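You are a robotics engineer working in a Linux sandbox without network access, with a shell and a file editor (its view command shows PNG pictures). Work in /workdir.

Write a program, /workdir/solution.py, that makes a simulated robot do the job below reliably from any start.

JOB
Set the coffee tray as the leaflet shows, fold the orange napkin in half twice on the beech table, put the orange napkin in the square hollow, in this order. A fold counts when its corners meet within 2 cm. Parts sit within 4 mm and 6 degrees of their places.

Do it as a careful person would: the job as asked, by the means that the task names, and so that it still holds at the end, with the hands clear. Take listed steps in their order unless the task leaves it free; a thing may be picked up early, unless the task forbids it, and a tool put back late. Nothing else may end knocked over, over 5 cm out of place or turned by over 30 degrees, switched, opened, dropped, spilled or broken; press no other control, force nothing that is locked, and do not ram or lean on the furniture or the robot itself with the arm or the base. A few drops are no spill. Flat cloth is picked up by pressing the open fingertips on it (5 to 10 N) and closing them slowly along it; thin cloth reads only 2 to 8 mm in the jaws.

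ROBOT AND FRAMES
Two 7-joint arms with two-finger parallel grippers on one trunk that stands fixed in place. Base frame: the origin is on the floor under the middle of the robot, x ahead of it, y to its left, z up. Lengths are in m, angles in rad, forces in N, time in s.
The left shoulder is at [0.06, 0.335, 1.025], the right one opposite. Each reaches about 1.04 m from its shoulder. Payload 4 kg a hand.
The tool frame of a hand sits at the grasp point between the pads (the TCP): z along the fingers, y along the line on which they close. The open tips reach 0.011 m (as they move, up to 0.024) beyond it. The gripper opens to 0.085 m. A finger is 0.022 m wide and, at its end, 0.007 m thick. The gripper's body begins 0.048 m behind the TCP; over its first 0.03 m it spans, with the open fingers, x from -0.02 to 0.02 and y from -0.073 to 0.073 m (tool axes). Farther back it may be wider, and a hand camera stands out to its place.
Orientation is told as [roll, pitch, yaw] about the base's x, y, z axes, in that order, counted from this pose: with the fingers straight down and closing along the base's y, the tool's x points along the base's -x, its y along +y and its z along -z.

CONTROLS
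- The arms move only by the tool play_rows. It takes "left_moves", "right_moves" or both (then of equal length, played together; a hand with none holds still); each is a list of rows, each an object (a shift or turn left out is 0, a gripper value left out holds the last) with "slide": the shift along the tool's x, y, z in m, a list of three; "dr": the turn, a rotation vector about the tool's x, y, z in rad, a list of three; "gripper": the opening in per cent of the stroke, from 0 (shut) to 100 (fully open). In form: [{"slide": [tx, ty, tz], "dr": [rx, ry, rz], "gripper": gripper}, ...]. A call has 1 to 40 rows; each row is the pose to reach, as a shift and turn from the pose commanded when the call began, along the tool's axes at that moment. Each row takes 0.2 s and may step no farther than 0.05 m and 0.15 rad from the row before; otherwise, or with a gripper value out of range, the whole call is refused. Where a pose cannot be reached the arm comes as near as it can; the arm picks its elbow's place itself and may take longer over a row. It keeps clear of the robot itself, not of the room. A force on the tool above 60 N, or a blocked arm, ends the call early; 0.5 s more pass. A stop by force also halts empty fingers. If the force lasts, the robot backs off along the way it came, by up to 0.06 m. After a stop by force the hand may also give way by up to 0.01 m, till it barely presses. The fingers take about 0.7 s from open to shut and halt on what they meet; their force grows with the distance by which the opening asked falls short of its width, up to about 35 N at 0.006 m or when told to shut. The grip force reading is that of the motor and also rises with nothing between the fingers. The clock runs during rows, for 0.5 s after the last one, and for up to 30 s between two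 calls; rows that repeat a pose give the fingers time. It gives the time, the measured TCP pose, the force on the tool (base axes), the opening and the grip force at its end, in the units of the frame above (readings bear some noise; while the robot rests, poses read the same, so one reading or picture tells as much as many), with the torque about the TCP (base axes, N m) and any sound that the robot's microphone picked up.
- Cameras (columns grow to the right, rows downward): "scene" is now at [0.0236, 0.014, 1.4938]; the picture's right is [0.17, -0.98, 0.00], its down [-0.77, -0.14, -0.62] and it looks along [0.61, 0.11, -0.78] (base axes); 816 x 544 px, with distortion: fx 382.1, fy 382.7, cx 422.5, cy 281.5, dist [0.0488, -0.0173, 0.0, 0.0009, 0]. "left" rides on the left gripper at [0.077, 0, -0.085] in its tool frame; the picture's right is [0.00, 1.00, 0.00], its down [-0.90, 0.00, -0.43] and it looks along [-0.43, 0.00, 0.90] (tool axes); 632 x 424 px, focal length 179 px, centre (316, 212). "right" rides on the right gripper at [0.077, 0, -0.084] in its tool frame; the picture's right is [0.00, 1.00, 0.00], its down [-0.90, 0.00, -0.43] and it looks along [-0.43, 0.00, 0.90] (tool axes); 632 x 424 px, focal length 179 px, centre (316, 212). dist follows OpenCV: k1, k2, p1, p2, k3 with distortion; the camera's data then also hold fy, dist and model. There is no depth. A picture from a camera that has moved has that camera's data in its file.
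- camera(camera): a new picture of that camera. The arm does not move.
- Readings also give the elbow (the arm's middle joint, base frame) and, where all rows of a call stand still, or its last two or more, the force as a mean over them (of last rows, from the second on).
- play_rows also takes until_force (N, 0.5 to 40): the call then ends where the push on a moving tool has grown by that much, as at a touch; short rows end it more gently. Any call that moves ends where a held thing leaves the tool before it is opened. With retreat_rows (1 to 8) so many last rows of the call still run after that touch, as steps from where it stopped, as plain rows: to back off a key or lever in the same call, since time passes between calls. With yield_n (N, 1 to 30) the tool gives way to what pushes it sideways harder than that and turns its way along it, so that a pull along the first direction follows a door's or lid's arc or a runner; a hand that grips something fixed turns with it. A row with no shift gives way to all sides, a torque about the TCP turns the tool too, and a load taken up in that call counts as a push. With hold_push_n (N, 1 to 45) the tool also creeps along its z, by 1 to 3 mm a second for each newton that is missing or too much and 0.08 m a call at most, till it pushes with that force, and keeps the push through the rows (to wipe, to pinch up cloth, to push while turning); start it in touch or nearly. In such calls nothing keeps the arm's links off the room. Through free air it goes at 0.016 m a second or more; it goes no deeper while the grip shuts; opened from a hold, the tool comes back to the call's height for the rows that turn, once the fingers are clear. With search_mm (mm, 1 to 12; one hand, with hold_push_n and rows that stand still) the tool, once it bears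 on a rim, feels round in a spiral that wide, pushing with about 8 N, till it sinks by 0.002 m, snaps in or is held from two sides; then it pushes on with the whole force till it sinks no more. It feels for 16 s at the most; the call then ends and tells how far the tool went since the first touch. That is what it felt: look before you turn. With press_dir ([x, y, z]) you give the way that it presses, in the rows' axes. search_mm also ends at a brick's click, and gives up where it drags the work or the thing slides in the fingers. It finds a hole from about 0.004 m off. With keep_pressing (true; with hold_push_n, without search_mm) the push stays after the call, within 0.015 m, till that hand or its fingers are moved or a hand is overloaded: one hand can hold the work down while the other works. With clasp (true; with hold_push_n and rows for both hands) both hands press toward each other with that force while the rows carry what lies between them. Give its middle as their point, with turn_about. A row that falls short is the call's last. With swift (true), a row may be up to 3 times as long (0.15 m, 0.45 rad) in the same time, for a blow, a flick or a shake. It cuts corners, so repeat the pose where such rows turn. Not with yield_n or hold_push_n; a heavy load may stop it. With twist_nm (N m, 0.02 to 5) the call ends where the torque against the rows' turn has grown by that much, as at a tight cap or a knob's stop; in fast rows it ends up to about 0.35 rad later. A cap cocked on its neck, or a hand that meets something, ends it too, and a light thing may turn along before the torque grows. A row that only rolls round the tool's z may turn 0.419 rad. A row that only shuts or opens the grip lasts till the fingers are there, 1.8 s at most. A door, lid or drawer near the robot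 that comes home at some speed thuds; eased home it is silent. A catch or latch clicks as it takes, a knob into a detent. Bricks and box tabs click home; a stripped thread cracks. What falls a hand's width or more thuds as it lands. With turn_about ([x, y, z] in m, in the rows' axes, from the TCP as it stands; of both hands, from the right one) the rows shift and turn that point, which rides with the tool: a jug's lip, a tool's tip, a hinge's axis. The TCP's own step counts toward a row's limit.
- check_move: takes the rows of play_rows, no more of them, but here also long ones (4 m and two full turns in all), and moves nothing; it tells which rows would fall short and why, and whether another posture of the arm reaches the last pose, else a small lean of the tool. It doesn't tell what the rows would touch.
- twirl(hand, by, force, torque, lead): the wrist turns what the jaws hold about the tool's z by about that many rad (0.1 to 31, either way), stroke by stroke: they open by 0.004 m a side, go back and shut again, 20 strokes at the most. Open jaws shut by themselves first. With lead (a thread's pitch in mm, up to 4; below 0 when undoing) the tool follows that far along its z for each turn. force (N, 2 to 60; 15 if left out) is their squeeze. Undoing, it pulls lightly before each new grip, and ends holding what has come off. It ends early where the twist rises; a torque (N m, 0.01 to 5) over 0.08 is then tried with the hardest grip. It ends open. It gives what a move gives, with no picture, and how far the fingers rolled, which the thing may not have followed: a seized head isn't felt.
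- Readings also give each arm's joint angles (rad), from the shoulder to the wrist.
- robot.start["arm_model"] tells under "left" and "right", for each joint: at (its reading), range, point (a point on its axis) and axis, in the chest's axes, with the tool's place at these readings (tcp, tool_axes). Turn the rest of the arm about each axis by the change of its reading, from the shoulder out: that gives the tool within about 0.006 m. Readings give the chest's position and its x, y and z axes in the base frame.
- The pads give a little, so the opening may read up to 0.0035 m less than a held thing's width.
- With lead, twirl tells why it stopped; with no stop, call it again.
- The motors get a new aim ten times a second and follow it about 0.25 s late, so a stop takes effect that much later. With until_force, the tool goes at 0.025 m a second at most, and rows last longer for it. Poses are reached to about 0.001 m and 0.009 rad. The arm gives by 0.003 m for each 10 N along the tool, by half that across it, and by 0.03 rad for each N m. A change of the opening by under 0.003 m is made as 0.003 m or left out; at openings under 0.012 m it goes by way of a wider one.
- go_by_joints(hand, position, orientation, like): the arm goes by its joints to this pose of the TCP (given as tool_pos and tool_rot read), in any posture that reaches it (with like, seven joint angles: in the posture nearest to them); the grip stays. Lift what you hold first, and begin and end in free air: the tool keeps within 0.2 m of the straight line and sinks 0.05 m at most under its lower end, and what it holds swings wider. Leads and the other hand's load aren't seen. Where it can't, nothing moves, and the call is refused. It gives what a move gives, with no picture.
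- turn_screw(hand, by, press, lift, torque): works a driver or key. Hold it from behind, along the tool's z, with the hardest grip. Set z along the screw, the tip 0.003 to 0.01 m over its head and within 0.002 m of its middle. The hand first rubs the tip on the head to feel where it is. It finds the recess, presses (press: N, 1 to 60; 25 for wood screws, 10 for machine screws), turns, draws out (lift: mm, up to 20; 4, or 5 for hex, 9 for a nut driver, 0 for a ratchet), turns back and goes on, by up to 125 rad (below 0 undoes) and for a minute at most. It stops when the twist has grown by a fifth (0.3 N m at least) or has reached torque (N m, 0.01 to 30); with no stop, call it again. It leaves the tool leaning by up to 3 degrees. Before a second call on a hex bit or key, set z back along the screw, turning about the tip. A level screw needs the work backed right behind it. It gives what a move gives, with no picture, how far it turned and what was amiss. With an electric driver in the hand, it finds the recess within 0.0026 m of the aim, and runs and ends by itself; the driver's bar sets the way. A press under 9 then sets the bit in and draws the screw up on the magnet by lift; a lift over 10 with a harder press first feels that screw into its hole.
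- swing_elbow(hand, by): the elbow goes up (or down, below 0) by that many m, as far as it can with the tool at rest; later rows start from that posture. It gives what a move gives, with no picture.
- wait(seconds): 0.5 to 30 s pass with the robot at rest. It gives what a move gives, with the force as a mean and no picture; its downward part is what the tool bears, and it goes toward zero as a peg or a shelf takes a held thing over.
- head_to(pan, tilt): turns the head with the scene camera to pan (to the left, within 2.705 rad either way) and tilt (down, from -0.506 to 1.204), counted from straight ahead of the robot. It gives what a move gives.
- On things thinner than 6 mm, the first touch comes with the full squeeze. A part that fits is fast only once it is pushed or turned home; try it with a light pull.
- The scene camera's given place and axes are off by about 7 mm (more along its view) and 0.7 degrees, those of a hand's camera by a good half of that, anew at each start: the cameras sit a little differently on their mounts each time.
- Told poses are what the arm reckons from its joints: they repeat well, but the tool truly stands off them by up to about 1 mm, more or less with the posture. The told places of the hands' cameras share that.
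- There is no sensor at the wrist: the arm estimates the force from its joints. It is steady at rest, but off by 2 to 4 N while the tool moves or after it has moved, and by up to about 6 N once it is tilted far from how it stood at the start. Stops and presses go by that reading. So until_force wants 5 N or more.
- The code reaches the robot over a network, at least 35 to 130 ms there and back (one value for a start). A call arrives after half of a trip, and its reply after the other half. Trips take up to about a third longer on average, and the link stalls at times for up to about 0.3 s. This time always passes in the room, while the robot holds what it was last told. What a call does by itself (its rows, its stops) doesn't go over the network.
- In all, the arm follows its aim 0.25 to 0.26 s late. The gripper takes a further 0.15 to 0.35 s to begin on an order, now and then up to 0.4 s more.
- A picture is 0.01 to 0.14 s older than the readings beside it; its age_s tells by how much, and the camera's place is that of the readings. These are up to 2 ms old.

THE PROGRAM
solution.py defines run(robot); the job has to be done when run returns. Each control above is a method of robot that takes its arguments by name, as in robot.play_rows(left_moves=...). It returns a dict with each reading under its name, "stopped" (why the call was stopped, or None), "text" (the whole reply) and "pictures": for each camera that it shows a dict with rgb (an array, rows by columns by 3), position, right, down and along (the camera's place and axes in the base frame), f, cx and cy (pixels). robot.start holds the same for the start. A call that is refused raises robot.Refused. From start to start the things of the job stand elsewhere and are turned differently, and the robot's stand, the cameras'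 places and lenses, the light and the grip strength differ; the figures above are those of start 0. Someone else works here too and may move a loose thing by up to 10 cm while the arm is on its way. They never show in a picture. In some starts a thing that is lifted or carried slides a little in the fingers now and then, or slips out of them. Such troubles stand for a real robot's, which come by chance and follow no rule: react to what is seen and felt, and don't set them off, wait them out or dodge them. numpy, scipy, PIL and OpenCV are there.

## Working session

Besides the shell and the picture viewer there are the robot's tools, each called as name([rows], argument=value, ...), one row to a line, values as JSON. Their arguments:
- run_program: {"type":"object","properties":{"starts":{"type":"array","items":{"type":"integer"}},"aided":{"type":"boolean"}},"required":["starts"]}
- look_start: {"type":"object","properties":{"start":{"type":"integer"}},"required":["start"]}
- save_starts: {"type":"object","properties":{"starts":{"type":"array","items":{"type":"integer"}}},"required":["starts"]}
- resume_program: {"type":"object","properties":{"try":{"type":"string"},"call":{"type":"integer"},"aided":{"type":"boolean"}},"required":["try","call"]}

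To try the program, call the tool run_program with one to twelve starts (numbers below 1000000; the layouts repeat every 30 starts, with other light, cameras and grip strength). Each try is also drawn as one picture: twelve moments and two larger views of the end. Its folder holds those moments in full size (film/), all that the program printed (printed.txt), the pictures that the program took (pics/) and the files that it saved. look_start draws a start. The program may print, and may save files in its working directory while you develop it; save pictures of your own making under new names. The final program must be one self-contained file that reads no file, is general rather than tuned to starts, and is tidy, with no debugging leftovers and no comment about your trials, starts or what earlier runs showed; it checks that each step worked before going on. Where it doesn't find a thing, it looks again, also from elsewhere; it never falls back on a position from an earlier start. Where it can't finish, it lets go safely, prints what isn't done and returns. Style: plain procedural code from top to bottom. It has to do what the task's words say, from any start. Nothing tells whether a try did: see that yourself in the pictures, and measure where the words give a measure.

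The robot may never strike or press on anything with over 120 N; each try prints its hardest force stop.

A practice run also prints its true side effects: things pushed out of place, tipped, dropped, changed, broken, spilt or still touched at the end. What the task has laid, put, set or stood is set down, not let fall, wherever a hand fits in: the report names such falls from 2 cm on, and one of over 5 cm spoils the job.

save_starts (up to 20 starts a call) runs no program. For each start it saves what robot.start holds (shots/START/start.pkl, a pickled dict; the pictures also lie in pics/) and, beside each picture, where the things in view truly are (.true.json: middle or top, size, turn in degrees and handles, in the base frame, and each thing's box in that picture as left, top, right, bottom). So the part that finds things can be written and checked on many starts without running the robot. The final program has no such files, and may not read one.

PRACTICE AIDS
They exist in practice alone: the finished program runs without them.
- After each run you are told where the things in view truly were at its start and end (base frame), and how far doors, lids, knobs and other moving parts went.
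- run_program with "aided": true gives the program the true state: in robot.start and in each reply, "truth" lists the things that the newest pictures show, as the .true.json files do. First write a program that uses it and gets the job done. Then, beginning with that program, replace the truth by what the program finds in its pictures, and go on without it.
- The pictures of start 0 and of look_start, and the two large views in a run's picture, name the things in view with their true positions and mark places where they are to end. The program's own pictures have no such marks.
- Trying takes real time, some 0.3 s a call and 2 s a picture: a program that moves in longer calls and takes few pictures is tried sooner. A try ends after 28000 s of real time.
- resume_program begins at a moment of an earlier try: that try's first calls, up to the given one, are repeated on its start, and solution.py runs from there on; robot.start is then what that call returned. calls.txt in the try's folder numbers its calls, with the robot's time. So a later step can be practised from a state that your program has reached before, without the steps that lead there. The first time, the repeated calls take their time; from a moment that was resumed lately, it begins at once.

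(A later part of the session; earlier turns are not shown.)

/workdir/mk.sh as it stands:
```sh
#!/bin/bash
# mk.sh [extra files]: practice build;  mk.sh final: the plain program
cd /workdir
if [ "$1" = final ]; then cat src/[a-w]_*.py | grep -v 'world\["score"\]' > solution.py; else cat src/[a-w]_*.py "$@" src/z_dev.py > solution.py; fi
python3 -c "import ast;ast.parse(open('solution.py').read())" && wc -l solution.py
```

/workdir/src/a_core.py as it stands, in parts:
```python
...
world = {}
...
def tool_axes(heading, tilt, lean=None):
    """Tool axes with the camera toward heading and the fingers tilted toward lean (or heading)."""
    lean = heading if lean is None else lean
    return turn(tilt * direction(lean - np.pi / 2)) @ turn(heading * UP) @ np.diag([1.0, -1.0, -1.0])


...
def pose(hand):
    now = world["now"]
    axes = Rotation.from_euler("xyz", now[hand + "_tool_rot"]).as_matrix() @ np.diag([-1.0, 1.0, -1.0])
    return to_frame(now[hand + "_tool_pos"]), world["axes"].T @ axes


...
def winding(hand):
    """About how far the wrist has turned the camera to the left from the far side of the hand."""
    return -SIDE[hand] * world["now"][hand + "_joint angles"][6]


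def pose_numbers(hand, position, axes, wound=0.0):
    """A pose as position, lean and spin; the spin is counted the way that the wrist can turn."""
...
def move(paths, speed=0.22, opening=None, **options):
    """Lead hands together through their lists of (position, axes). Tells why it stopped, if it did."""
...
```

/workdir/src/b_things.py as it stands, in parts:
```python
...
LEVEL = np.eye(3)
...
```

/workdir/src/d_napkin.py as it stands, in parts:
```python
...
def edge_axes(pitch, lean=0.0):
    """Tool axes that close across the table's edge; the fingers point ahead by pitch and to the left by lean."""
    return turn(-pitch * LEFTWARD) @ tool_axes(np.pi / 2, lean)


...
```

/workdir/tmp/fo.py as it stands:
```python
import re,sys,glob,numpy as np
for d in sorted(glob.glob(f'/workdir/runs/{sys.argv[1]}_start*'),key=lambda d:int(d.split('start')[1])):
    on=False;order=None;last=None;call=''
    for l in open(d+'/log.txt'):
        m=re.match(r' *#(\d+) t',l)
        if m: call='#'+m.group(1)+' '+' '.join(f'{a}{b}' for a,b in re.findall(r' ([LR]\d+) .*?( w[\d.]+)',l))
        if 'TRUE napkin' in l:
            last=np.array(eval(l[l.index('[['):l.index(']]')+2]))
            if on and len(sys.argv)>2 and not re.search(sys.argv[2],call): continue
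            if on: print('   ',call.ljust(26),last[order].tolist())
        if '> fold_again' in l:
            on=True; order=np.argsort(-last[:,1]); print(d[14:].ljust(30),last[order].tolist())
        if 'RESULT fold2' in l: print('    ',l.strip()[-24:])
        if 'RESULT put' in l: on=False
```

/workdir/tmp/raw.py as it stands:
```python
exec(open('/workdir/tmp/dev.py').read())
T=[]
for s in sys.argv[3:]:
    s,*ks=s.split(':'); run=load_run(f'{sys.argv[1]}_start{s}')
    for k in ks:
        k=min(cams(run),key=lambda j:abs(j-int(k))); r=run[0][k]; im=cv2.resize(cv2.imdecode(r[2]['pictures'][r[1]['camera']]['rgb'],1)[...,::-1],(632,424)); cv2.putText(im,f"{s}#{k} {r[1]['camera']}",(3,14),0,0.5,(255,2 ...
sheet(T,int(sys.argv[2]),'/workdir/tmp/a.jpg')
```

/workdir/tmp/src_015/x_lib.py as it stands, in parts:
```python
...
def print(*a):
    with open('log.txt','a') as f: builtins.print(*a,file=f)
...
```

View /workdir/tmp/a.jpg

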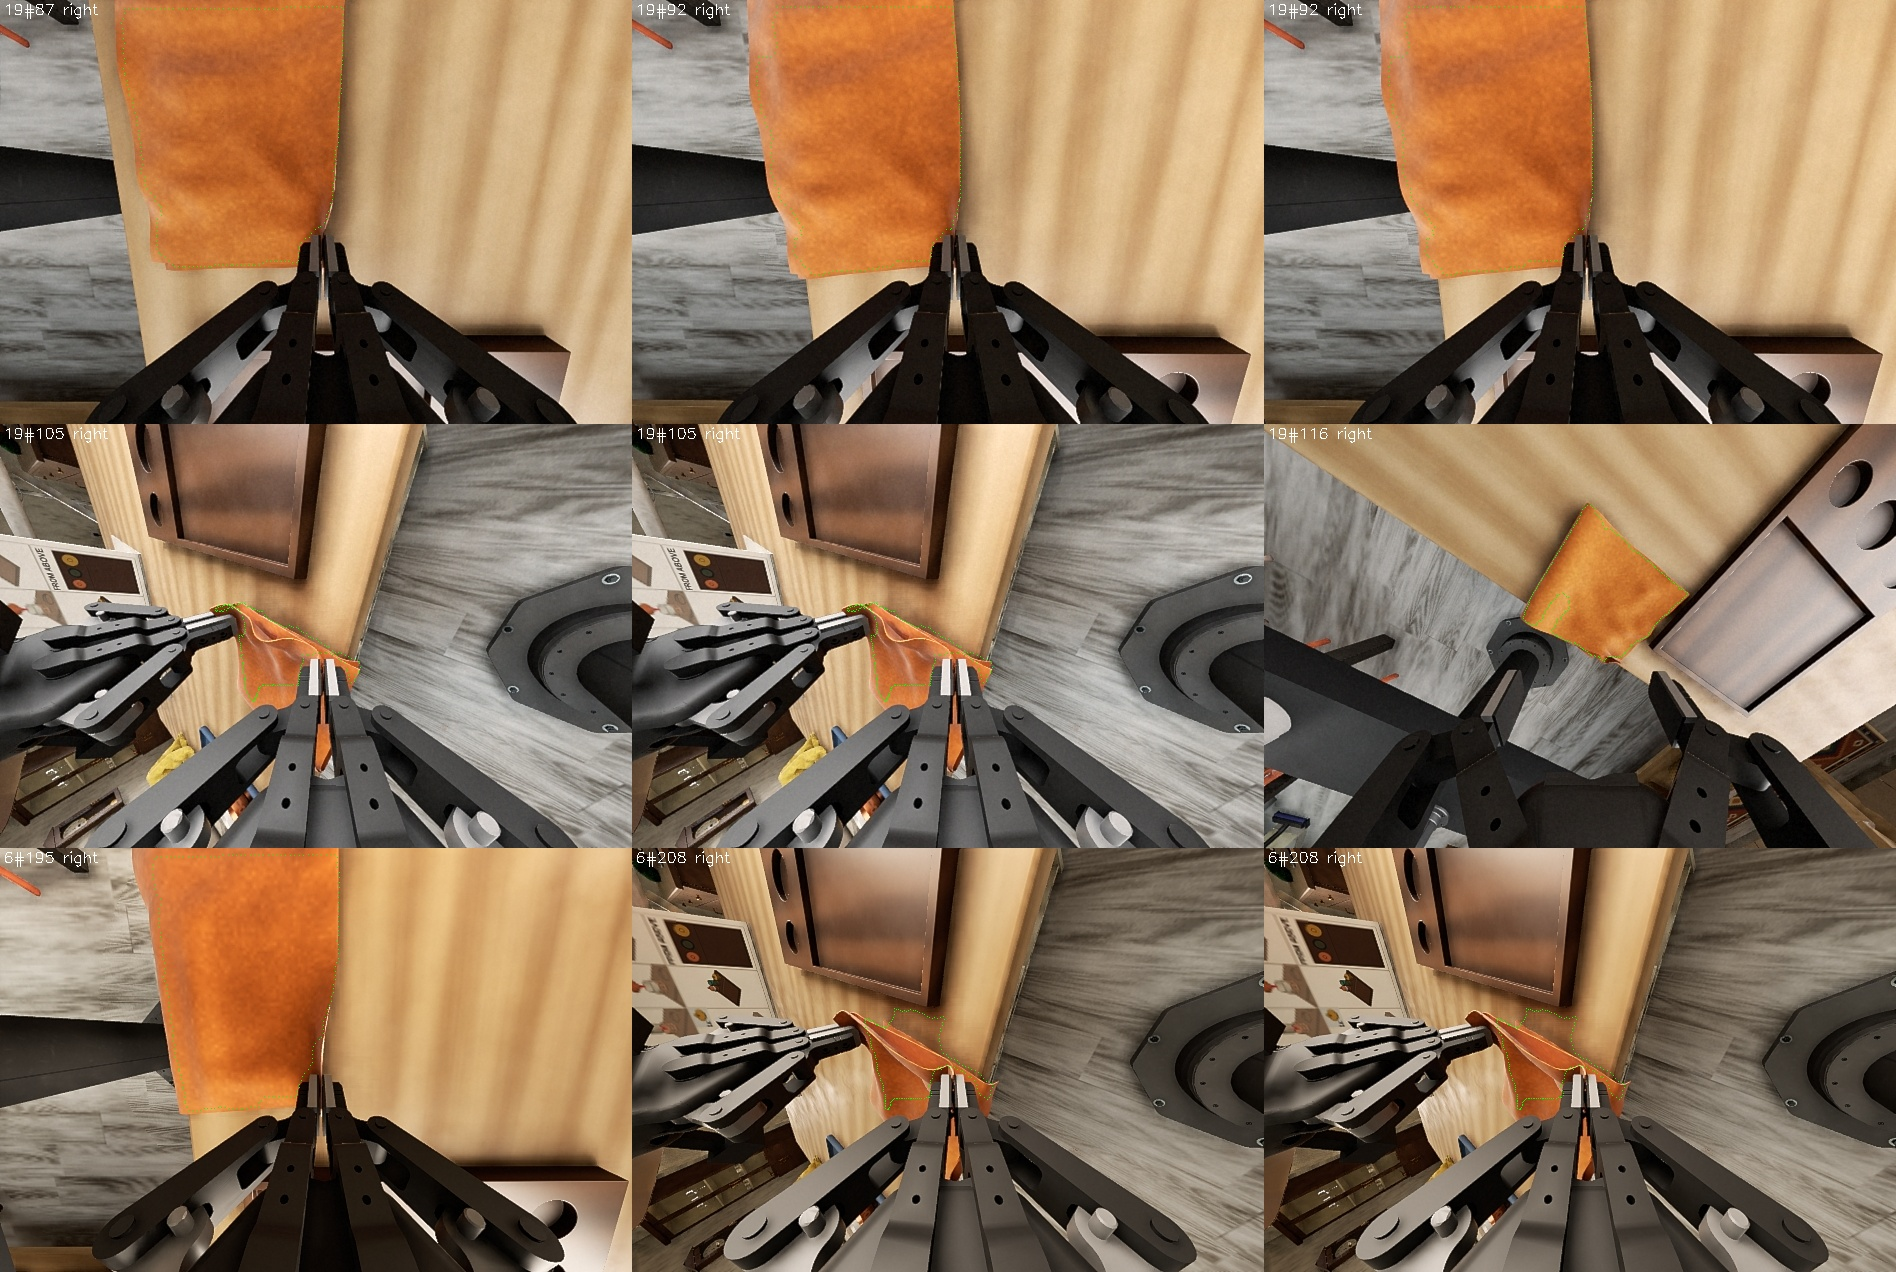

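```bash
cd /workdir && python3 tmp/fo.py 027 | awk '/^0|^[0-9]|start/{n=0} {n++; if(n<=9) print}' | cut -c1-150
```

```text
027_start0                     [[-27, 141, -14], [-21, 139, -12], [4, -148, 6], [6, -150, 6]]
    #286 R14 w67.5             [[-24, 133, 20], [-15, 132, 13], [4, -148, 7], [5, -150, 6]]
    #287 R12 w2.9              [[-25, 132, 21], [-11, 125, 10], [3, -147, 7], [5, -150, 6]]
    #288 L28 w1.9 R28 w3.2     [[-11, -115, 64], [1, -118, 48], [-1, -150, 7], [1, -153, 6]]
    #291 L2 w1.9 R2 w3.5       [[0, -140, 47], [10, -143, 31], [-2, -152, 5], [0, -155, 3]]
    #294 L2 w1.9 R2 w3.8       [[17, -165, 33], [24, -162, 18], [6, -160, 3], [8, -161, 2]]
    #295 R2 w19.5              [[16, -181, 20], [24, -172, 19], [6, -160, 4], [8, -161, 3]]
    #296 R4 w19.5              [[12, -184, 1], [20, -174, 12], [6, -160, 2], [8, -161, 1]]
     155, 148, 152, 155, 943]
027_start1                     [[-9, 157, 0], [-9, 140, -18], [-11, -139, -3], [-5, -152, -8]]
    #117 R2 w19.5              [[-9, 159, 0], [-8, 142, -17], [-12, -136, -4], [-6, -149, -8]]
    #122 R14 w67.6             [[-6, 158, 18], [0, 142, 2], [-12, -135, -4], [-6, -148, -8]]
    #123 R12 w2.1              [[-10, 159, 10], [1, 141, 0], [-12, -134, -4], [-6, -147, -8]]
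    #124 L28 w1.7 R28 w2.1     [[6, -140, 51], [12, -129, 37], [-13, -139, -4], [-7, -151, -8]]
    #127 L2 w1.7 R2 w2.1       [[1, -160, 31], [9, -148, 19], [-14, -140, -2], [-8, -151, -8]]
    #130 L2 w1.7 R2 w2.1       [[12, -176, 18], [21, -164, 6], [-8, -148, 2], [-7, -158, 1]]
    #131 R2 w19.9              [[10, -178, 12], [28, -167, 15], [-6, -147, 2], [-5, -158, 1]]
    #132 R4 w19.9              [[19, -201, 1], [19, -179, 16], [-6, -148, 2], [-5, -158, 0]]
027_start1                     [[-16, 149, -9], [-19, 135, 0], [-4, -148, -2], [-6, -150, 4]]
    #290 R2 w19.9              [[-16, 148, -10], [-19, 134, -1], [-3, -148, -1], [-1, -153, 5]]
    #294 R13 w68.0             [[-15, 148, -10], [-14, 133, 17], [-3, -148, -1], [-1, -153, 6]]
    #295 R12 w1.7              [[-16, 147, -10], [-17, 133, 17], [-3, -148, -1], [-1, -153, 6]]
    #296 L28 w2.1 R28 w1.7     [[42, -44, 15], [-4, -124, 56], [-2, -143, -14], [-12, -148, 4]]
    #299 L2 w2.1 R2 w1.7       [[24, -99, 23], [-4, -142, 39], [-2, -143, -14], [-12, -148, 4]]
    #302 L2 w2.1 R2 w1.7       [[32, -130, 26], [10, -161, 28], [-3, -143, -13], [-12, -149, 4]]
    #303 R2 w20.4              [[38, -135, 15], [15, -192, 12], [-3, -143, -13], [-11, -150, 6]]
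    #304 R4 w20.4              [[28, -148, 16], [17, -199, 10], [-3, -143, -13], [-12, -150, 5]]
027_start5                     [[-13, 150, -9], [-18, 144, -1], [-6, -145, -12], [-8, -151, -4]]
    #127 R14 w68.1             [[-10, 151, -3], [-6, 143, 9], [-7, -143, -13], [-10, -149, -3]]
    #128 R12 w1.9              [[-11, 149, -8], [4, 143, 2], [-7, -143, -14], [-11, -148, -4]]
    #129 L28 w1.9 R28 w1.5     [[54, -31, 19], [16, -141, 43], [-12, -133, -26], [-22, -140, -16]]
    #132 L2 w1.9 R2 w1.9       [[52, -71, 24], [7, -167, 25], [-13, -134, -26], [-23, -141, -16]]
    #135 L2 w1.9 R2 w1.9       [[65, -105, 23], [18, -189, 11], [-17, -140, -9], [-19, -147, 1]]
    #136 R2 w19.6              [[66, -107, 22], [21, -201, 13], [-15, -141, -10], [-17, -149, -1]]
    #138 L2 w35.9              [[82, -94, 16], [22, -201, 13], [-15, -141, -11], [-17, -149, -1]]
    #139 L3 w35.9              [[80, -94, 11], [22, -201, 13], [-15, -141, -11], [-17, -149, -1]]
027_start6                     [[-15, 147, -4], [-14, 142, -3], [-1, -143, -13], [-3, -149, -13]]
    #201 R13 w68.0             [[-13, 147, 10], [-12, 144, 11], [-1, -142, -13], [-3, -149, -13]]
    #202 R12 w2.0              [[-12, 147, 10], [-14, 142, 12], [-1, -142, -13], [-3, -149, -13]]
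    #203 L28 w2.0 R28 w2.0     [[6, -139, 53], [1, -130, 53], [-4, -142, -13], [-6, -149, -13]]
    #206 L2 w2.0 R2 w2.0       [[8, -166, 34], [5, -156, 35], [-6, -142, -13], [-10, -150, -13]]
    #209 L2 w2.0 R2 w2.4       [[3, -189, 19], [1, -179, 22], [-10, -141, -12], [-13, -147, -13]]
    #210 R2 w19.6              [[6, -197, 1], [9, -198, 1], [-8, -141, -11], [-13, -149, -12]]
    #212 L2 w36.0              [[5, -199, 1], [8, -198, 1], [-8, -141, -11], [-12, -148, -12]]
     157, 145, 163, 168, 962]
027_start8                     [[-18, 145, -5], [-12, 129, -1], [7, -149, 1], [-4, -153, 0]]
    #134 R2 w19.6              [[-17, 145, -6], [-12, 129, -1], [3, -149, 2], [-8, -153, 0]]
    #135 R2 w19.6              [[-17, 144, -6], [-12, 127, -1], [6, -151, 3], [5, -158, 1]]
    #139 R14 w67.5             [[-15, 144, -9], [-11, 127, 12], [6, -151, 3], [5, -157, 1]]
    #140 R12 w2.1              [[-12, 144, -12], [-15, 128, 12], [6, -151, 3], [5, -157, 1]]
    #141 L28 w2.1 R28 w2.1     [[63, -34, 21], [-3, -116, 50], [0, -145, 3], [-3, -151, 1]]
    #144 L2 w2.1 R2 w2.1       [[29, -104, 11], [8, -147, 34], [0, -146, 4], [-2, -153, 1]]
    #147 L2 w2.1 R2 w2.1       [[39, -119, 13], [8, -166, 20], [-1, -149, 2], [-3, -161, 1]]
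    #148 R2 w19.9              [[41, -123, 12], [13, -183, 8], [-1, -149, 0], [-3, -164, -2]]
027_start10                    [[-25, 141, -3], [-22, 126, -8], [-8, -152, 4], [24, -167, 1]]
    #148 R2 w20.1              [[-25, 141, -3], [-21, 126, -7], [-10, -150, 3], [22, -166, 1]]
    #153 R14 w68.0             [[-14, 131, 30], [-17, 123, 23], [-11, -149, 3], [21, -165, 1]]
    #154 R12 w2.0              [[-19, 136, 19], [-21, 122, 21], [-11, -149, 3], [21, -165, 1]]
    #155 L28 w2.0 R28 w2.0     [[-2, -142, 60], [-9, -125, 58], [-11, -153, 2], [20, -177, 1]]
    #158 L2 w2.0 R2 w2.0       [[10, -180, 43], [5, -162, 44], [-12, -154, 2], [17, -181, 1]]
    #161 L2 w2.0 R2 w2.0       [[20, -206, 30], [18, -187, 33], [-8, -161, 5], [22, -190, 0]]
    #162 R2 w20.1              [[15, -217, 18], [16, -193, 29], [-7, -161, 5], [22, -190, 1]]
    #163 R4 w20.1              [[17, -218, 10], [13, -199, 21], [-7, -161, 5], [23, -190, 1]]
027_start11                    [[-13, 146, -8], [-22, 143, -9], [-8, -147, -9], [-6, -148, -5]]
    #192 R13 w68.0             [[-6, 144, 6], [-19, 137, 14], [-9, -147, -9], [-6, -148, -5]]
    #193 R12 w1.4              [[-15, 144, -8], [-17, 136, 18], [-8, -147, -10], [-7, -147, -7]]
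    #194 L28 w2.2 R28 w1.4     [[38, -41, 20], [-3, -122, 54], [-15, -141, -8], [-13, -140, -6]]
    #197 L2 w2.2 R2 w1.4       [[27, -87, 7], [-5, -147, 41], [-15, -141, -7], [-14, -141, -5]]
    #200 L2 w2.2 R2 w1.4       [[30, -114, 14], [7, -162, 29], [-15, -141, -8], [-13, -141, -6]]
    #201 R2 w20.5              [[27, -119, 11], [9, -189, 11], [-15, -141, -8], [-13, -142, -6]]
    #202 R5 w20.5              [[24, -124, 9], [8, -199, 4], [-15, -141, -8], [-14, -142, -5]]
     153, 137, 169, 168, 962]
027_start13                    [[-18, 150, -4], [-19, 142, -10], [-2, -144, 2], [-1, -145, 4]]
    #161 R13 w67.9             [[-9, 146, 8], [-12, 140, 11], [-2, -144, 2], [-2, -144, 4]]
    #162 R12 w6.7              [[-9, 146, 6], [-9, 140, 7], [-4, -142, 0], [-4, -143, 2]]
    #163 L28 w2.0 R28 w2.0     [[10, -133, 46], [35, -58, 2], [-13, -131, -1], [-13, -131, 4]]
    #166 L2 w2.0 R2 w2.0       [[6, -151, 27], [36, -71, 2], [-13, -131, -1], [-13, -132, 3]]
    #169 L2 w2.0 R2 w2.0       [[18, -166, 14], [40, -93, 3], [-11, -135, 0], [-11, -136, 4]]
    #170 R2 w20.0              [[26, -174, 20], [40, -94, 3], [-11, -135, 1], [-11, -136, 5]]
    #171 R4 w20.0              [[-2, -176, 9], [40, -95, 3], [-11, -135, 1], [-11, -136, 4]]
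     154, 142, 159, 167, 973]
027_start14                    [[-5, 145, -12], [-17, 135, 1], [5, -149, 1], [-1, -154, 12]]
    #173 R2 w20.1              [[-6, 144, -12], [-17, 134, 1], [6, -149, 1], [4, -157, 12]]
    #177 R14 w68.0             [[-5, 145, 5], [-14, 132, 18], [6, -149, 1], [4, -157, 13]]
    #178 R12 w2.0              [[-7, 148, 9], [-16, 131, 17], [4, -148, 1], [1, -155, 13]]
    #179 L28 w2.0 R28 w2.0     [[13, -153, 51], [-2, -133, 56], [3, -149, 1], [1, -155, 13]]
    #182 L2 w2.0 R2 w2.0       [[17, -173, 32], [7, -150, 41], [2, -148, 1], [1, -155, 9]]
    #185 L2 w2.0 R2 w2.0       [[29, -196, 17], [21, -173, 29], [12, -151, 0], [10, -160, 6]]
    #186 R2 w20.1              [[44, -205, 17], [27, -195, 14], [14, -152, 1], [12, -161, 9]]
    #187 R5 w20.1              [[31, -206, 9], [27, -198, 1], [13, -152, 1], [12, -161, 8]]
027_start14                    [[-7, 144, -1], [-8, 129, -4], [-9, -147, -5], [6, -158, 1]]
    #332 R2 w20.4              [[-7, 144, -1], [-8, 129, -4], [-8, -146, -9], [5, -157, 1]]
    #333 R2 w20.4              [[-7, 144, 0], [-8, 129, -3], [-8, -147, -4], [12, -160, 1]]
    #337 R13 w67.7             [[-2, 142, 12], [-7, 128, 8], [-8, -147, -5], [12, -160, 1]]
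    #338 R12 w1.7              [[-5, 144, 8], [-9, 129, 11], [-8, -147, -5], [12, -159, 1]]
    #339 L28 w2.0 R28 w1.7     [[10, -146, 48], [2, -131, 48], [-9, -143, -10], [7, -159, 1]]
    #342 L2 w2.0 R2 w1.7       [[10, -170, 29], [5, -153, 32], [-13, -143, -9], [1, -164, 1]]
    #345 L2 w2.0 R2 w2.0       [[16, -195, 15], [13, -178, 20], [-12, -150, -2], [2, -174, 1]]
    #346 R2 w20.1              [[24, -207, 4], [19, -194, 6], [-9, -152, 0], [5, -177, 1]]
027_start19                    [[-20, 146, -10], [-8, 144, -19], [-5, -147, 2], [-2, -152, 0]]
    #94 R2 w19.9               [[-20, 144, -10], [-7, 143, -19], [-2, -148, 4], [0, -153, 0]]
    #98 R14 w68.0              [[-10, 144, 11], [-2, 143, -3], [-3, -148, 4], [0, -153, 0]]
    #99 R12 w2.3               [[-1, 139, 5], [6, 140, 0], [-9, -143, 2], [-4, -149, -2]]
    #100 L28 w2.3 R28 w2.3     [[12, -133, 43], [17, -138, 40], [-12, -144, 1], [-8, -149, -5]]
    #103 L2 w2.7 R2 w2.3       [[11, -156, 26], [15, -161, 24], [-12, -147, 1], [-8, -149, -5]]
    #106 L2 w2.1 R2 w2.3       [[8, -172, 13], [9, -178, 11], [-11, -150, 0], [-9, -152, -3]]
    #107 R2 w20.4              [[13, -187, 16], [26, -189, 17], [-11, -150, -1], [-9, -152, -3]]
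    #108 R4 w20.4              [[11, -187, 16], [16, -188, 15], [-11, -150, -1], [-9, -152, -3]]
027_start22                    [[-15, 147, -9], [-19, 139, 4], [3, -147, 16], [6, -148, 1]]
    #184 R2 w36.0              [[-14, 147, -9], [-18, 139, 4], [1, -145, 17], [5, -147, 1]]
    #189 R13 w67.9             [[-6, 142, -3], [-13, 139, 17], [1, -145, 17], [4, -147, 1]]
    #190 R12 w1.6              [[-4, 143, 1], [-15, 139, 13], [1, -145, 17], [4, -147, 1]]
    #191 L28 w1.9 R28 w1.6     [[47, -44, 27], [2, -134, 54], [-1, -144, 17], [2, -147, 0]]
    #194 L2 w1.9 R2 w1.6       [[15, -133, 28], [7, -153, 36], [-1, -146, 16], [2, -148, 1]]
    #197 L2 w1.9 R2 w1.6       [[28, -147, 14], [19, -168, 23], [3, -158, 2], [6, -152, 1]]
    #198 R2 w20.4              [[32, -149, 18], [29, -194, 1], [4, -157, 1], [7, -152, 0]]
    #199 R4 w20.4              [[24, -165, 4], [30, -199, 1], [4, -158, 2], [7, -152, 1]]
027_start26                    [[-12, 141, -6], [-15, 129, 0], [4, -153, 2], [-9, -157, 0]]
    #190 R2 w36.8              [[-13, 137, -4], [-15, 124, 3], [17, -157, 4], [5, -162, 2]]
    #191 R3 w40.6              [[-13, 136, -3], [-14, 123, 4], [20, -158, 4], [9, -163, 2]]
    #194 R14 w67.5             [[-10, 135, 15], [-10, 122, 19], [20, -158, 4], [9, -163, 2]]
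    #195 R12 w2.6              [[-10, 136, 11], [-16, 125, 16], [20, -158, 4], [9, -163, 3]]
    #196 L28 w1.9 R28 w1.9     [[5, -143, 52], [-4, -129, 55], [22, -163, 5], [11, -167, 4]]
    #199 L2 w1.9 R2 w1.9       [[18, -174, 35], [11, -159, 39], [30, -167, 2], [20, -170, 3]]
    #202 L2 w1.9 R2 w1.9       [[31, -196, 22], [27, -180, 28], [38, -173, 1], [28, -177, 2]]
    #203 R2 w19.8              [[33, -206, 15], [29, -194, 19], [41, -176, 1], [32, -180, 1]]
027_start26                    [[-18, 142, -6], [-15, 134, 4], [0, -153, 0], [0, -158, 8]]
    #352 R14 w67.8             [[-15, 140, -8], [-11, 132, 18], [0, -153, 0], [-1, -158, 7]]
    #353 R12 w2.6              [[-12, 139, -12], [-17, 133, 16], [0, -153, 0], [-1, -157, 7]]
    #354 L28 w1.9 R28 w2.6     [[5, -91, 5], [-2, -133, 56], [-7, -146, 0], [-9, -152, 8]]
    #357 L2 w1.9 R2 w2.6       [[17, -117, 3], [2, -151, 38], [-8, -149, 0], [-9, -155, 8]]
    #360 L2 w1.9 R2 w3.2       [[24, -136, 7], [4, -173, 27], [-8, -151, 0], [-10, -158, 7]]
    #361 R2 w20.5              [[29, -144, 9], [9, -198, 11], [-7, -152, 0], [-8, -160, 8]]
    #362 R4 w20.5              [[28, -147, 12], [10, -199, 11], [-7, -152, 0], [-8, -160, 8]]
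     156, 142, 164, 164, 935]
```

```bash
cd /workdir && python3 tmp/raw.py 027 3 1:281 8:126 26:181 14:164 10:140 11:179 && echo ok; tail -60 tmp/jobs.out | cut -c1-170
```

```text
ok
== 026_start15 017_start15 104 rest()
laid     #2 [[38, 135, 1], [29, 142, 1], [42, -147, 1], [54, -156, 1]] max 299 w2.1/1.5 top 22
edge     #7 [[-11, 138, -7], [-21, 146, -10], [-16, -144, -6], [-4, -153, -1]] max 299 w2.1/1.5 top 21
fold2    #35 [[-10, -162, 4], [-13, -160, 0], [-8, -157, 1], [4, -162, 1]] max 17 w39.5/84.7 top 31
slid     #43 [[35, -166, 5], [35, -164, 1], [40, -160, 2], [52, -165, 1]] max 17 w39.5/84.7 top 20
stroked  #51 [[23, -163, 2], [33, -163, 1], [40, -160, 2], [52, -165, 1]] max 29 w39.5/84.7 top 20
back     #59 [[-23, -165, -2], [-14, -162, -2], [-7, -159, -1], [4, -165, 1]] max 27 w39.5/84.7 top 19
put      #70 [[95, -368, 9], [94, -366, 9], [103, -367, 9], [185, -308, 9]] max 108 w19.9/84.7 top 43
end      #78 [[80, -366, 9], [82, -368, 9], [96, -370, 9], [174, -304, 9]] max 112 w19.9/84.7 top 46
```

View /workdir/tmp/a.jpg

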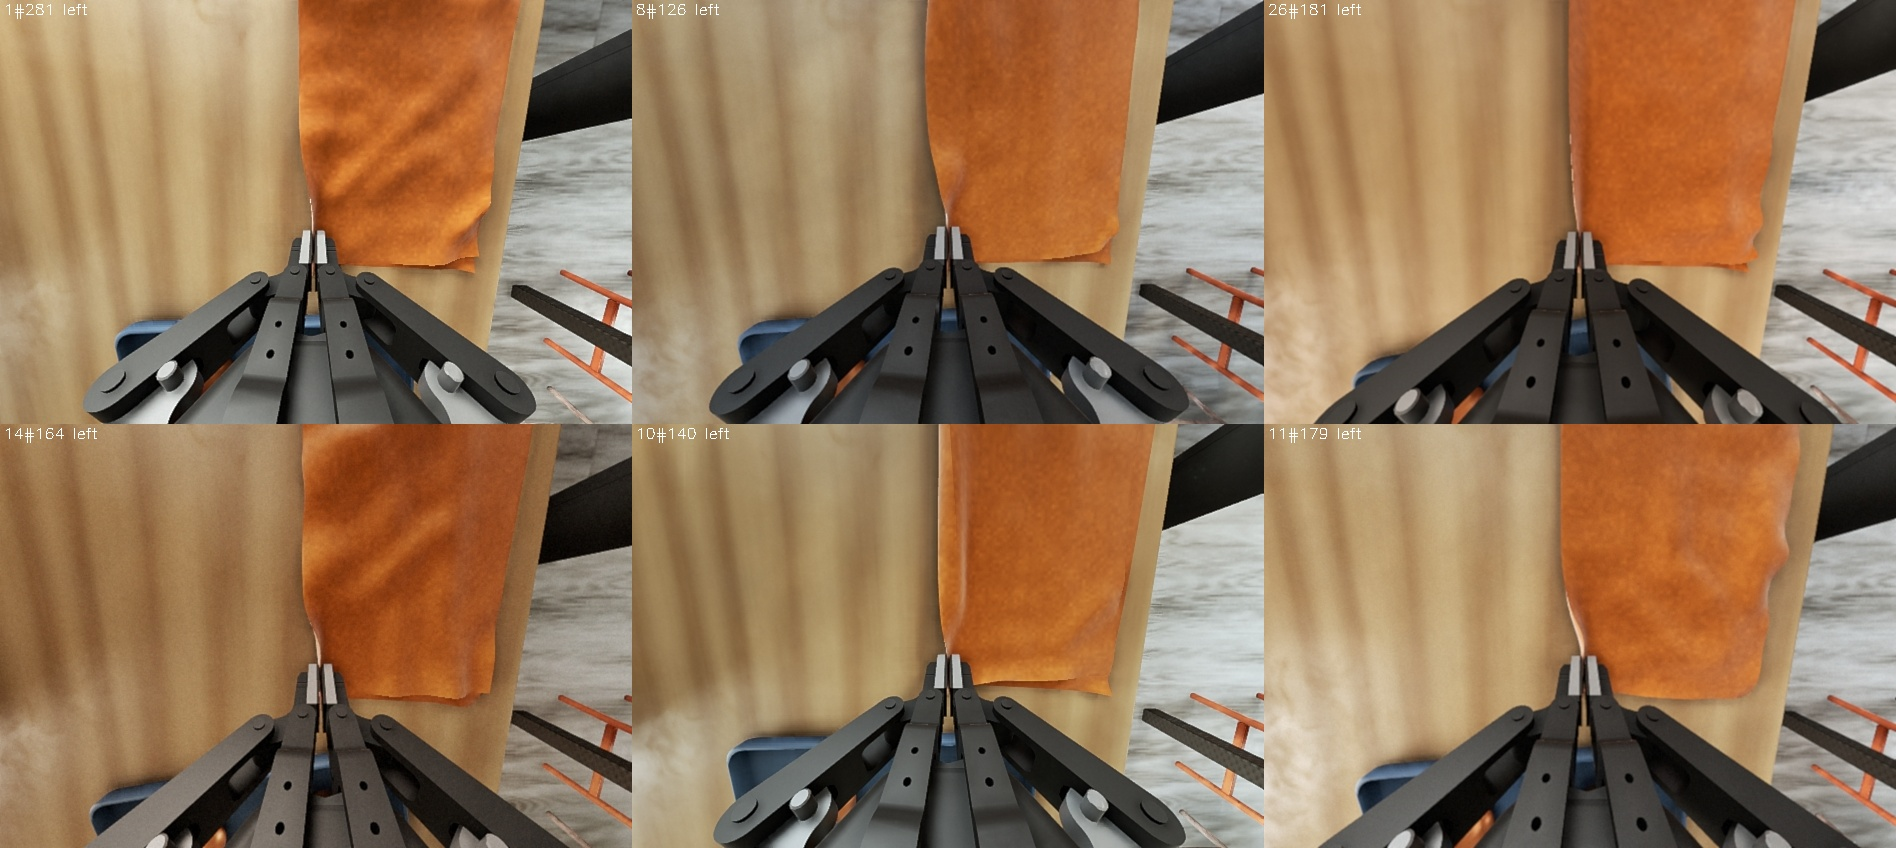

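```bash
cd /workdir && cp src/d_napkin.py tmp/d_027.py && cat src/z_dev.py && for s in 1 5 10 26; do grep -B3 "< scoop  False" runs/027_start$s/log.txt | cut -c1-170; done; cat > src/x10.py <<'EOF'


TRACE = []
V = {}
def run(robot):
    world.clear()
    world.update(robot=robot, now=robot.start, axes=LEVEL, origin=np.array([0.485, 0.0, 0.74]), set={}, heap=np.zeros((0, 3)))
    out = open('/workdir/tmp/reach.out', 'w')
    move({'left': [(np.array([0.05, 0.55, 0.28]), tool_axes(0.0, 0.2))], 'right': [(np.array([-0.03, 0.05, 0.14]), edge_axes(0.7))]})
    for y in (-0.03, 0.02, 0.07, 0.12, 0.22, 0.28, 0.37):
        for pitch in (1.15, 1.35, 1.55):
            for lean in (0.0, 0.4):
                axes = edge_axes(pitch, lean); p = np.array([-0.003, y, 0.015]) - 0.022 * axes[:, 2]
                start, frame = pose('right')
                a, b = pose_numbers('right', start, frame, winding('right')), pose_numbers('right', p, axes)
                rows = [{"slide": (frame.T @ (q - start)).tolist(), "dr": Rotation.from_matrix(frame.T @ ax).as_rotvec().tolist()} for q, ax in map(numbers_pose, np.linspace(a, b, 12)[1:])]
                r = robot.check_move(right_moves=rows)
                print(y, pitch, lean, r['text'][:400].replace('\n', ' | '), file=out, flush=True)
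EOF
./mk.sh src/x10.py
```

```text
# ---- practice only
import pickle, time, functools, traceback
np.set_printoptions(suppress=True, linewidth=250, precision=4)
REC = []; TRUTH = {}; DEPTH = [0]; T0 = time.time(); NPIC = [0]
NAMES={'holder':'copper cup holder','cup':'porcelain cup','dome':'copper dome','tumbler':'teal tumbler','dish':'brass sweet dish','sweet':'pink sweet','lid':'brass dish lid','tray':'walnut coffee tray','blue tray':'blue cup tray'}
def log(*a):
    with open('log.txt', 'a') as f: print(' ' * DEPTH[0], *a, file=f)
def brief(x):
    if isinstance(x, np.ndarray):
        if x.shape == (3, 3): return 'R(h%.2f t%.2f)' % (np.arctan2(x[1, 0], x[0, 0]), np.arccos(min(1, abs(x[2, 2]))))
        return str(x.round(4).tolist()) if x.size <= 12 else f'<{x.shape}>'
    if isinstance(x, dict): return '<view>' if 'rgb' in x else '{' + ', '.join(f'{k}:{brief(v)}' for k, v in x.items()) + '}'
    if isinstance(x, (list, tuple)): return '(' + ', '.join(brief(v) for v in x[:8]) + ')'
    if isinstance(x, (float, np.floating)): return '%.4f' % x
    return str(x)
class Spy:
    def __init__(s, r): s.r = r; s.start = r.start; s.Refused = r.Refused; s.keep('start', {}, r.start)
    def keep(s, n, kw, out):
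        o = dict(out); o['pictures'] = {c: {**p, 'rgb': cv2.imencode('.png', p['rgb'])[1]} for c, p in (out.get('pictures') or {}).items()}
        REC.append(1)
        with open('rec.pkl', 'ab') as f: pickle.dump((n, kw, o), f)
        for t in out.get('truth') or []:
            old = TRUTH.get(t['name']); TRUTH[t['name']] = t
            if t['name'] in NAMES.values() and 'origin' in world and (old is None or np.abs(np.subtract(old['centre'], t['centre'])).max() > 0.0005 or old['tilt'] != t['tilt']):
                log('   TRUE', t['name'], to_frame(t['centre'])[:2], 'foot %.3f' % (t['foot_top_z'][0] - 0.74), 'tilt', t['tilt'], 'yaw', t['yaw'])
            if 'napkin' in t['name'] and 'origin' in world and (old is None or np.abs(np.subtract(old['own_corners'], t['own_corners'])).max() > 0.002):
                log('   TRUE napkin', [(to_frame(c) * 1000).round().astype(int).tolist() for c in t['own_corners']], t.get('lies_open'), 'top %.3f' % (t['top_z'] - 0.74), {k: v for k, v in t.items() if k not in ('name','centre','corners','top_z','own_corners','lies_open','box')})
    def __getattr__(s, n):
        def call(**kw):
            out = getattr(s.r, n)(**kw)
            if n == 'camera': log(f'#{len(REC)} cam', kw['camera'])
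            elif n != 'wait' and 'clock' in out:
                hs = [h for h in HANDS if h + '_moves' in kw]; old = world['now']; world['now'] = out; txt = []
                for h in hs:
                    p, A = pose(h); world['now'] = old; p0, A0 = pose(h); world['now'] = out
                    miss = np.linalg.norm(p0 + A0 @ kw[h + '_moves'][-1].get('slide', [0, 0, 0]) - p)
                    txt.append(f"{h[0].upper()}{len(kw[h + '_moves'])} {(p * 1000).round(1).tolist()} {brief(A)} F{np.round(out[h + '_ft_force']).astype(int).tolist()} w{out[h + '_width'] * 1000:.1f}" + (f' MISS{miss * 1000:.0f}' if miss > 0.004 else ''))
                world['now'] = old
                extra = [l for l in out['text'].split('\n') if not l.startswith(('left_', 'right_', 'chest', 'head', 'clock')) and l.strip() and 'joints allow' not in l]
                log(f"#{len(REC)} t{out['clock']:.0f}/{time.time() - T0:.0f}", n if n != 'play_rows' else '', *txt, ' '.join(extra)[:260])
            s.keep(n, kw, out)
            return out
        return call
def traced(f):
    @functools.wraps(f)
    def g(*a, **k):
        quiet = f.__name__.startswith(('find_', 'see_', 'plan_', 'relay', 'has_'))
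        if not quiet: log('>', f.__name__, brief(a), brief(k) if k else '')
        world.pop('score', None); DEPTH[0] += 1
        if not quiet:
            with open('worlds.pkl', 'ab') as fh: pickle.dump((len(REC), f.__name__, {k: v for k, v in world.items() if k not in ('robot', 'now')}), fh)
        out = f(*a, **k); DEPTH[0] -= 1
        name = next((x for x in a if isinstance(x, str) and x in NAMES), None)
        log('<', f.__name__, name or '', brief(out), brief(world.pop('score', '')), brief(world[name]) if name in world and quiet else '')
        return out
    return g
for _n in 'find_table find_mount take_stock find_tray find_part set_part plan_carry relay_spot pick put_in_seat see_tray see_seat lower see_seated find_fallen search_for plan_righting has_slid'.split() + globals().get('TRACE', []):
    if _n in globals(): globals()[_n] = traced(globals()[_n])
import os
SIG = {(0.5321, 0.5318, 0.4581, -0.0395): 0, (0.4877, 0.4111, 0.3763, -0.0158): 1, (0.557, 0.4305, 0.4473, -0.1064): 2, (0.454, -0.07, 0.4972, -0.5646): 3, (0.4483, 0.4238, 0.5316, -0.1119): 4, (0.3026, 0.7392, 0.4592, -0.0259): 5, (0.5453, 0.4393, 0.536, -0.0886): 6, (0.4837, 0.3988, 0.3735, -0.0432): 7, (0.4726, 0.3909, 0.4577, -0.0445): 8, (0.4383, 0.4483, 0.5377, -0.0792): 9, (0.4758, 0.5836, 0.3759, -0.0078): 10, (0.436, 0.5259, 0.3764, 0.0143): 11, (0.4613, 0.4244, 0.376, 0.0011): 12, (0.4925, 0.3036, 0.5251, -0.1391): 13, (0.4586, 0.4407, 0.4561, -0.0567): 14, (0.4638, 0.4221, 0.376, -0.0069): 15, (0.4807, 0.533, 0.4547, -0.0653): 16, (0.4822, 0.4008, 0.3738, -0.0413): 17, (0.5636, 0.4211, 0.4557, -0.0604): 18, (0.541, 0.4205, 0.445, -0.1151): 19, (0.316, 0.7266, 0.4545, -0.0708): 20, (0.5723, 0.4314, 0.3749, -0.0295): 21, (0.456, 0.2956, 0.4529, -0.0807): 22, (0.4974, 0.4645, 0.4567, -0.0538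): 23, (0.4939, 0.4715, 0.4508, -0.0891): 24, (0.3042, 0.7347, 0.4524, -0.0825): 25, (0.4972, 0.5655, 0.3755, 0.0183): 26, (0.5086, 0.3667, 0.3749, -0.0309): 27, (0.5183, 0.4683, 0.3761, -0.0107): 28, (0.4942, 0.4519, 0.3751, -0.0297): 29}
def layout(robot): return SIG[min(SIG, key=lambda k: np.abs(np.subtract(k, list(robot.start['left_tool_pos'][:2]) + list(robot.start['right_tool_pos'][:2]))).sum())]
_run = run
def run(robot):
    log(os.getcwd(), layout(robot))
    try: _run(Spy(robot))
    except Exception: log(traceback.format_exc()); print(traceback.format_exc()[-600:])
    print('real', round(time.time() - T0), 'clock', world['now']['clock'])
      TRUE napkin [[-12, -199, -11], [-18, -140, -24], [-5, -152, -29], [-2, -159, 17]] 0.27 top 0.029 {}
   #159 t294/1127  L12 [-18.9, -42.4, 24.4] R(h1.43 t0.78) F[3, 0, 7] w2.3 MISS5 R12 [-21.3, -190.7, 19.8] R(h1.85 t0.83) F[2, -1, 2] w0.0 
      TRUE napkin [[-15, -195, -14], [-26, -136, -17], [-21, -148, -23], [-32, -170, 5]] 0.26 top 0.041 {}
  < scoop  False  
      TRUE napkin [[-34, -119, -37], [12, -172, 4], [32, -64, 15], [-6, -105, -45]] 0.24 top 0.041 {}
   #164 t292/1129  L12 [-19.0, -32.0, 22.6] R(h1.43 t0.78) F[-1, -1, 4] w3.3 R12 [-20.3, -174.7, 20.6] R(h1.84 t0.83) F[-1, 0, -1] w0.0 
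      TRUE napkin [[-24, -113, -44], [13, -169, 5], [28, -62, 16], [2, -103, -47]] 0.23 top 0.043 {}
  < scoop  False  
      TRUE napkin [[-20, -190, 16], [-14, -187, 10], [-16, -158, -6], [-16, -119, -37]] 0.28 top 0.031 {}
   #190 t331/1208  L12 [-6.8, -37.1, 31.3] R(h1.54 t0.75) F[0, -3, 3] w24.0 MISS17 R12 [-10.9, -189.4, 26.7] R(h1.97 t0.90) F[4, 3, 2] w26.0 MISS13 left hand out of reach
      TRUE napkin [[-20, -189, 18], [-13, -186, 11], [-16, -158, -6], [-15, -119, -37]] 0.28 top 0.031 {}
  < scoop  False  
      TRUE napkin [[-16, -191, 12], [-3, -156, -1], [-12, -159, -4], [-7, -184, 3]] 0.27 top 0.027 {}
   #231 t419/1529  L12 [-8.8, -46.9, 29.3] R(h1.54 t0.75) F[2, 2, 0] w17.6 MISS14 R12 [-14.0, -183.7, 24.7] R(h1.96 t0.90) F[3, 2, 0] w19.2 MISS10 left hand out of reach,
      TRUE napkin [[-15, -190, 14], [0, -154, 0], [-10, -158, -1], [-10, -181, 9]] 0.27 top 0.018 {}
  < scoop  False  
--
      TRUE napkin [[-23, -154, -27], [-14, -146, -32], [-9, -158, 10], [-9, -193, 11]] 0.25 top 0.030 {}
   #389 t731/2597  L12 [-8.1, -46.2, 29.2] R(h1.54 t0.75) F[3, 1, 0] w18.2 MISS15 R12 [-13.8, -183.6, 24.7] R(h1.97 t0.90) F[2, 2, -1] w16.6 MISS10 left hand out of reach
      TRUE napkin [[-17, -150, -32], [-11, -143, -34], [-4, -157, 13], [-7, -192, 12]] 0.25 top 0.030 {}
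  < scoop  False  
1762 solution.py
```

run_program(starts=[0], aided=true)

```text
start 0: the program ran to its end; ended at 10 s after 43 calls; force stops 0; side effects: none; picture: runs/028_start0/film.png
truly, at the start (base frame, m): copper cup holder middle [0.625, 0.381, 0.763], turned -91.0 degrees; porcelain cup middle [0.626, 0.466, 0.765], turned -91.0 degrees; copper dome middle [0.735, 0.38, 0.763], turned -91.0 degrees; teal tumbler middle [0.746, 0.463, 0.781], turned -91.0 degrees; brass sweet dish middle [0.762, 0.544, 0.761], turned -91.0 degrees; pink sweet middle [0.612, 0.547, 0.752], turned -91.0 degrees; brass dish lid middle [0.687, 0.545, 0.76], turned -91.0 degrees; orange napkin middle [0.672, 0.165, 0.762], its own corners [[0.668, 0.162, 0.74], [0.771, 0.199, 0.741], [0.711, 0.127, 0.783], [0.548, 0.16, 0.741]], 22% lying open; beech table top [0.88, 0.13, 0.74], turned -90.0 degrees; square hollow top [0.632, -0.17, 0.748], turned -90.0 degrees; blue cup tray middle [0.686, 0.46, 0.747], turned -91.0 degrees; walnut coffee tray middle [0.68, -0.17, 0.748], turned -90.0 degrees
truly, at the end (base frame, m): copper cup holder middle [0.625, 0.381, 0.763], turned -91.0 degrees; porcelain cup middle [0.626, 0.466, 0.765], turned -91.0 degrees; copper dome middle [0.735, 0.38, 0.763], turned -91.0 degrees; teal tumbler middle [0.746, 0.463, 0.781], turned -91.0 degrees; brass sweet dish middle [0.762, 0.544, 0.761], turned -91.0 degrees; pink sweet middle [0.612, 0.547, 0.752], turned -91.0 degrees; brass dish lid middle [0.687, 0.545, 0.76], turned -91.0 degrees; orange napkin middle [0.672, 0.165, 0.762], its own corners [[0.668, 0.162, 0.74], [0.771, 0.199, 0.741], [0.711, 0.127, 0.783], [0.548, 0.16, 0.741]], 22% lying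 open; beech table top [0.88, 0.13, 0.74], turned -90.0 degrees; square hollow top [0.632, -0.17, 0.748], turned -90.0 degrees; blue cup tray middle [0.686, 0.46, 0.747], turned -91.0 degrees; walnut coffee tray middle [0.68, -0.17, 0.748], turned -90.0 degrees
real 26 clock 5.4
```

```bash
cd /workdir && cut -c1-330 tmp/reach.out
```

```text
-0.03 1.15 0.0 every row is in reach
-0.03 1.15 0.4 every row is in reach
-0.03 1.35 0.0 every row is in reach
-0.03 1.35 0.4 every row is in reach
-0.03 1.55 0.0 right hand would fall short: row 11 (row 11: the arm would meet the robot's body; short by 0.011 m and 0.07 rad; no clear posture reaches the last pose from here; it does with the tool turned by [0.0, 0.262, 0.0] rad about the base axes)
-0.03 1.55 0.4 right hand would fall short: row 11 (row 11: the arm would meet the robot's body; short by 0.012 m and 0.07 rad; no clear posture reaches the last pose from here; it does with the tool turned by [-0.105, 0.244, 0.0] rad about the base axes)
0.02 1.15 0.0 every row is in reach
0.02 1.15 0.4 every row is in reach
0.02 1.35 0.0 every row is in reach
0.02 1.35 0.4 every row is in reach
0.02 1.55 0.0 right hand would fall short: row 11 (row 11: the arm would meet the robot's body; short by 0.009 m and 0.052 rad; no clear posture reaches the last pose from here; it does with the tool turned by [0.0, 0.262, 0.0] rad about the base axes)
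0.02 1.55 0.4 right hand would fall short: row 11 (row 11: the arm would meet the robot's body; short by 0.01 m and 0.07 rad; no clear posture reaches the last pose from here; it does with the tool turned by [-0.105, 0.244, 0.0] rad about the base axes)
0.07 1.15 0.0 every row is in reach
0.07 1.15 0.4 every row is in reach
0.07 1.35 0.0 every row is in reach
0.07 1.35 0.4 every row is in reach
0.07 1.55 0.0 right hand would fall short: row 11 (row 11: the arm would meet the robot's body; short by 0.007 m and 0.052 rad; no clear posture reaches the last pose from here; it does with the tool turned by [0.0, 0.262, 0.0] rad about the base axes)
0.07 1.55 0.4 right hand would fall short: row 11 (row 11: the arm would meet the robot's body; short by 0.006 m and 0.035 rad; no clear posture reaches the last pose from here; it does with the tool turned by [-0.105, 0.244, 0.0] rad about the base axes)
0.12 1.15 0.0 every row is in reach
0.12 1.15 0.4 every row is in reach
0.12 1.35 0.0 every row is in reach
0.12 1.35 0.4 every row is in reach
0.12 1.55 0.0 right hand would fall short: row 11 (row 11: the arm would meet the robot's body; short by 0.009 m and 0.052 rad; no clear posture reaches the last pose from here; it does with the tool turned by [0.0, 0.262, 0.0] rad about the base axes)
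0.12 1.55 0.4 right hand would fall short: row 11 (row 11: the arm would meet the robot's body; short by 0.006 m and 0.035 rad; no clear posture reaches the last pose from here; it does with the tool turned by [-0.105, 0.244, 0.0] rad about the base axes)
0.22 1.15 0.0 every row is in reach
0.22 1.15 0.4 every row is in reach
0.22 1.35 0.0 every row is in reach
0.22 1.35 0.4 every row is in reach
0.22 1.55 0.0 right hand would fall short: row 11 (row 11: the arm would meet the robot's body; short by 0.018 m and 0.07 rad; no clear posture reaches the last pose from here; it does with the tool turned by [0.0, 0.262, 0.0] rad about the base axes)
0.22 1.55 0.4 right hand would fall short: row 11 (row 11: the arm would meet the robot's body; short by 0.009 m and 0.035 rad; no clear posture reaches the last pose from here; it does with the tool turned by [-0.105, 0.244, 0.0] rad about the base axes)
0.28 1.15 0.0 every row is in reach
0.28 1.15 0.4 every row is in reach
0.28 1.35 0.0 every row is in reach
0.28 1.35 0.4 every row is in reach
0.28 1.55 0.0 right hand would fall short: row 11 (row 11: the arm would meet the robot's body; short by 0.024 m and 0.07 rad; no clear posture reaches the last pose from here; it does with the tool turned by [0.0, 0.262, 0.0] rad about the base axes)
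0.28 1.55 0.4 right hand would fall short: row 11 (row 11: the arm would meet the robot's body; short by 0.012 m and 0.035 rad; no clear posture reaches the last pose from here; it does with the tool turned by [-0.105, 0.244, 0.0] rad about the base axes)
0.37 1.15 0.0 every row is in reach
0.37 1.15 0.4 every row is in reach
0.37 1.35 0.0 every row is in reach
0.37 1.35 0.4 every row is in reach
0.37 1.55 0.0 right hand would fall short: row 10, 11 (row 10: the arm would meet the robot's body; short by 0.01 m and 0.017 rad; no clear posture reaches the last pose from here; it does with the tool turned by [0.0, 0.192, 0.192] rad about the base axes)
0.37 1.55 0.4 right hand would fall short: row 11 (row 11: the arm would meet the robot's body; short by 0.015 m and 0.035 rad; no clear posture reaches the last pose from here; it does with the tool turned by [-0.105, 0.244, 0.0] rad about the base axes)
```

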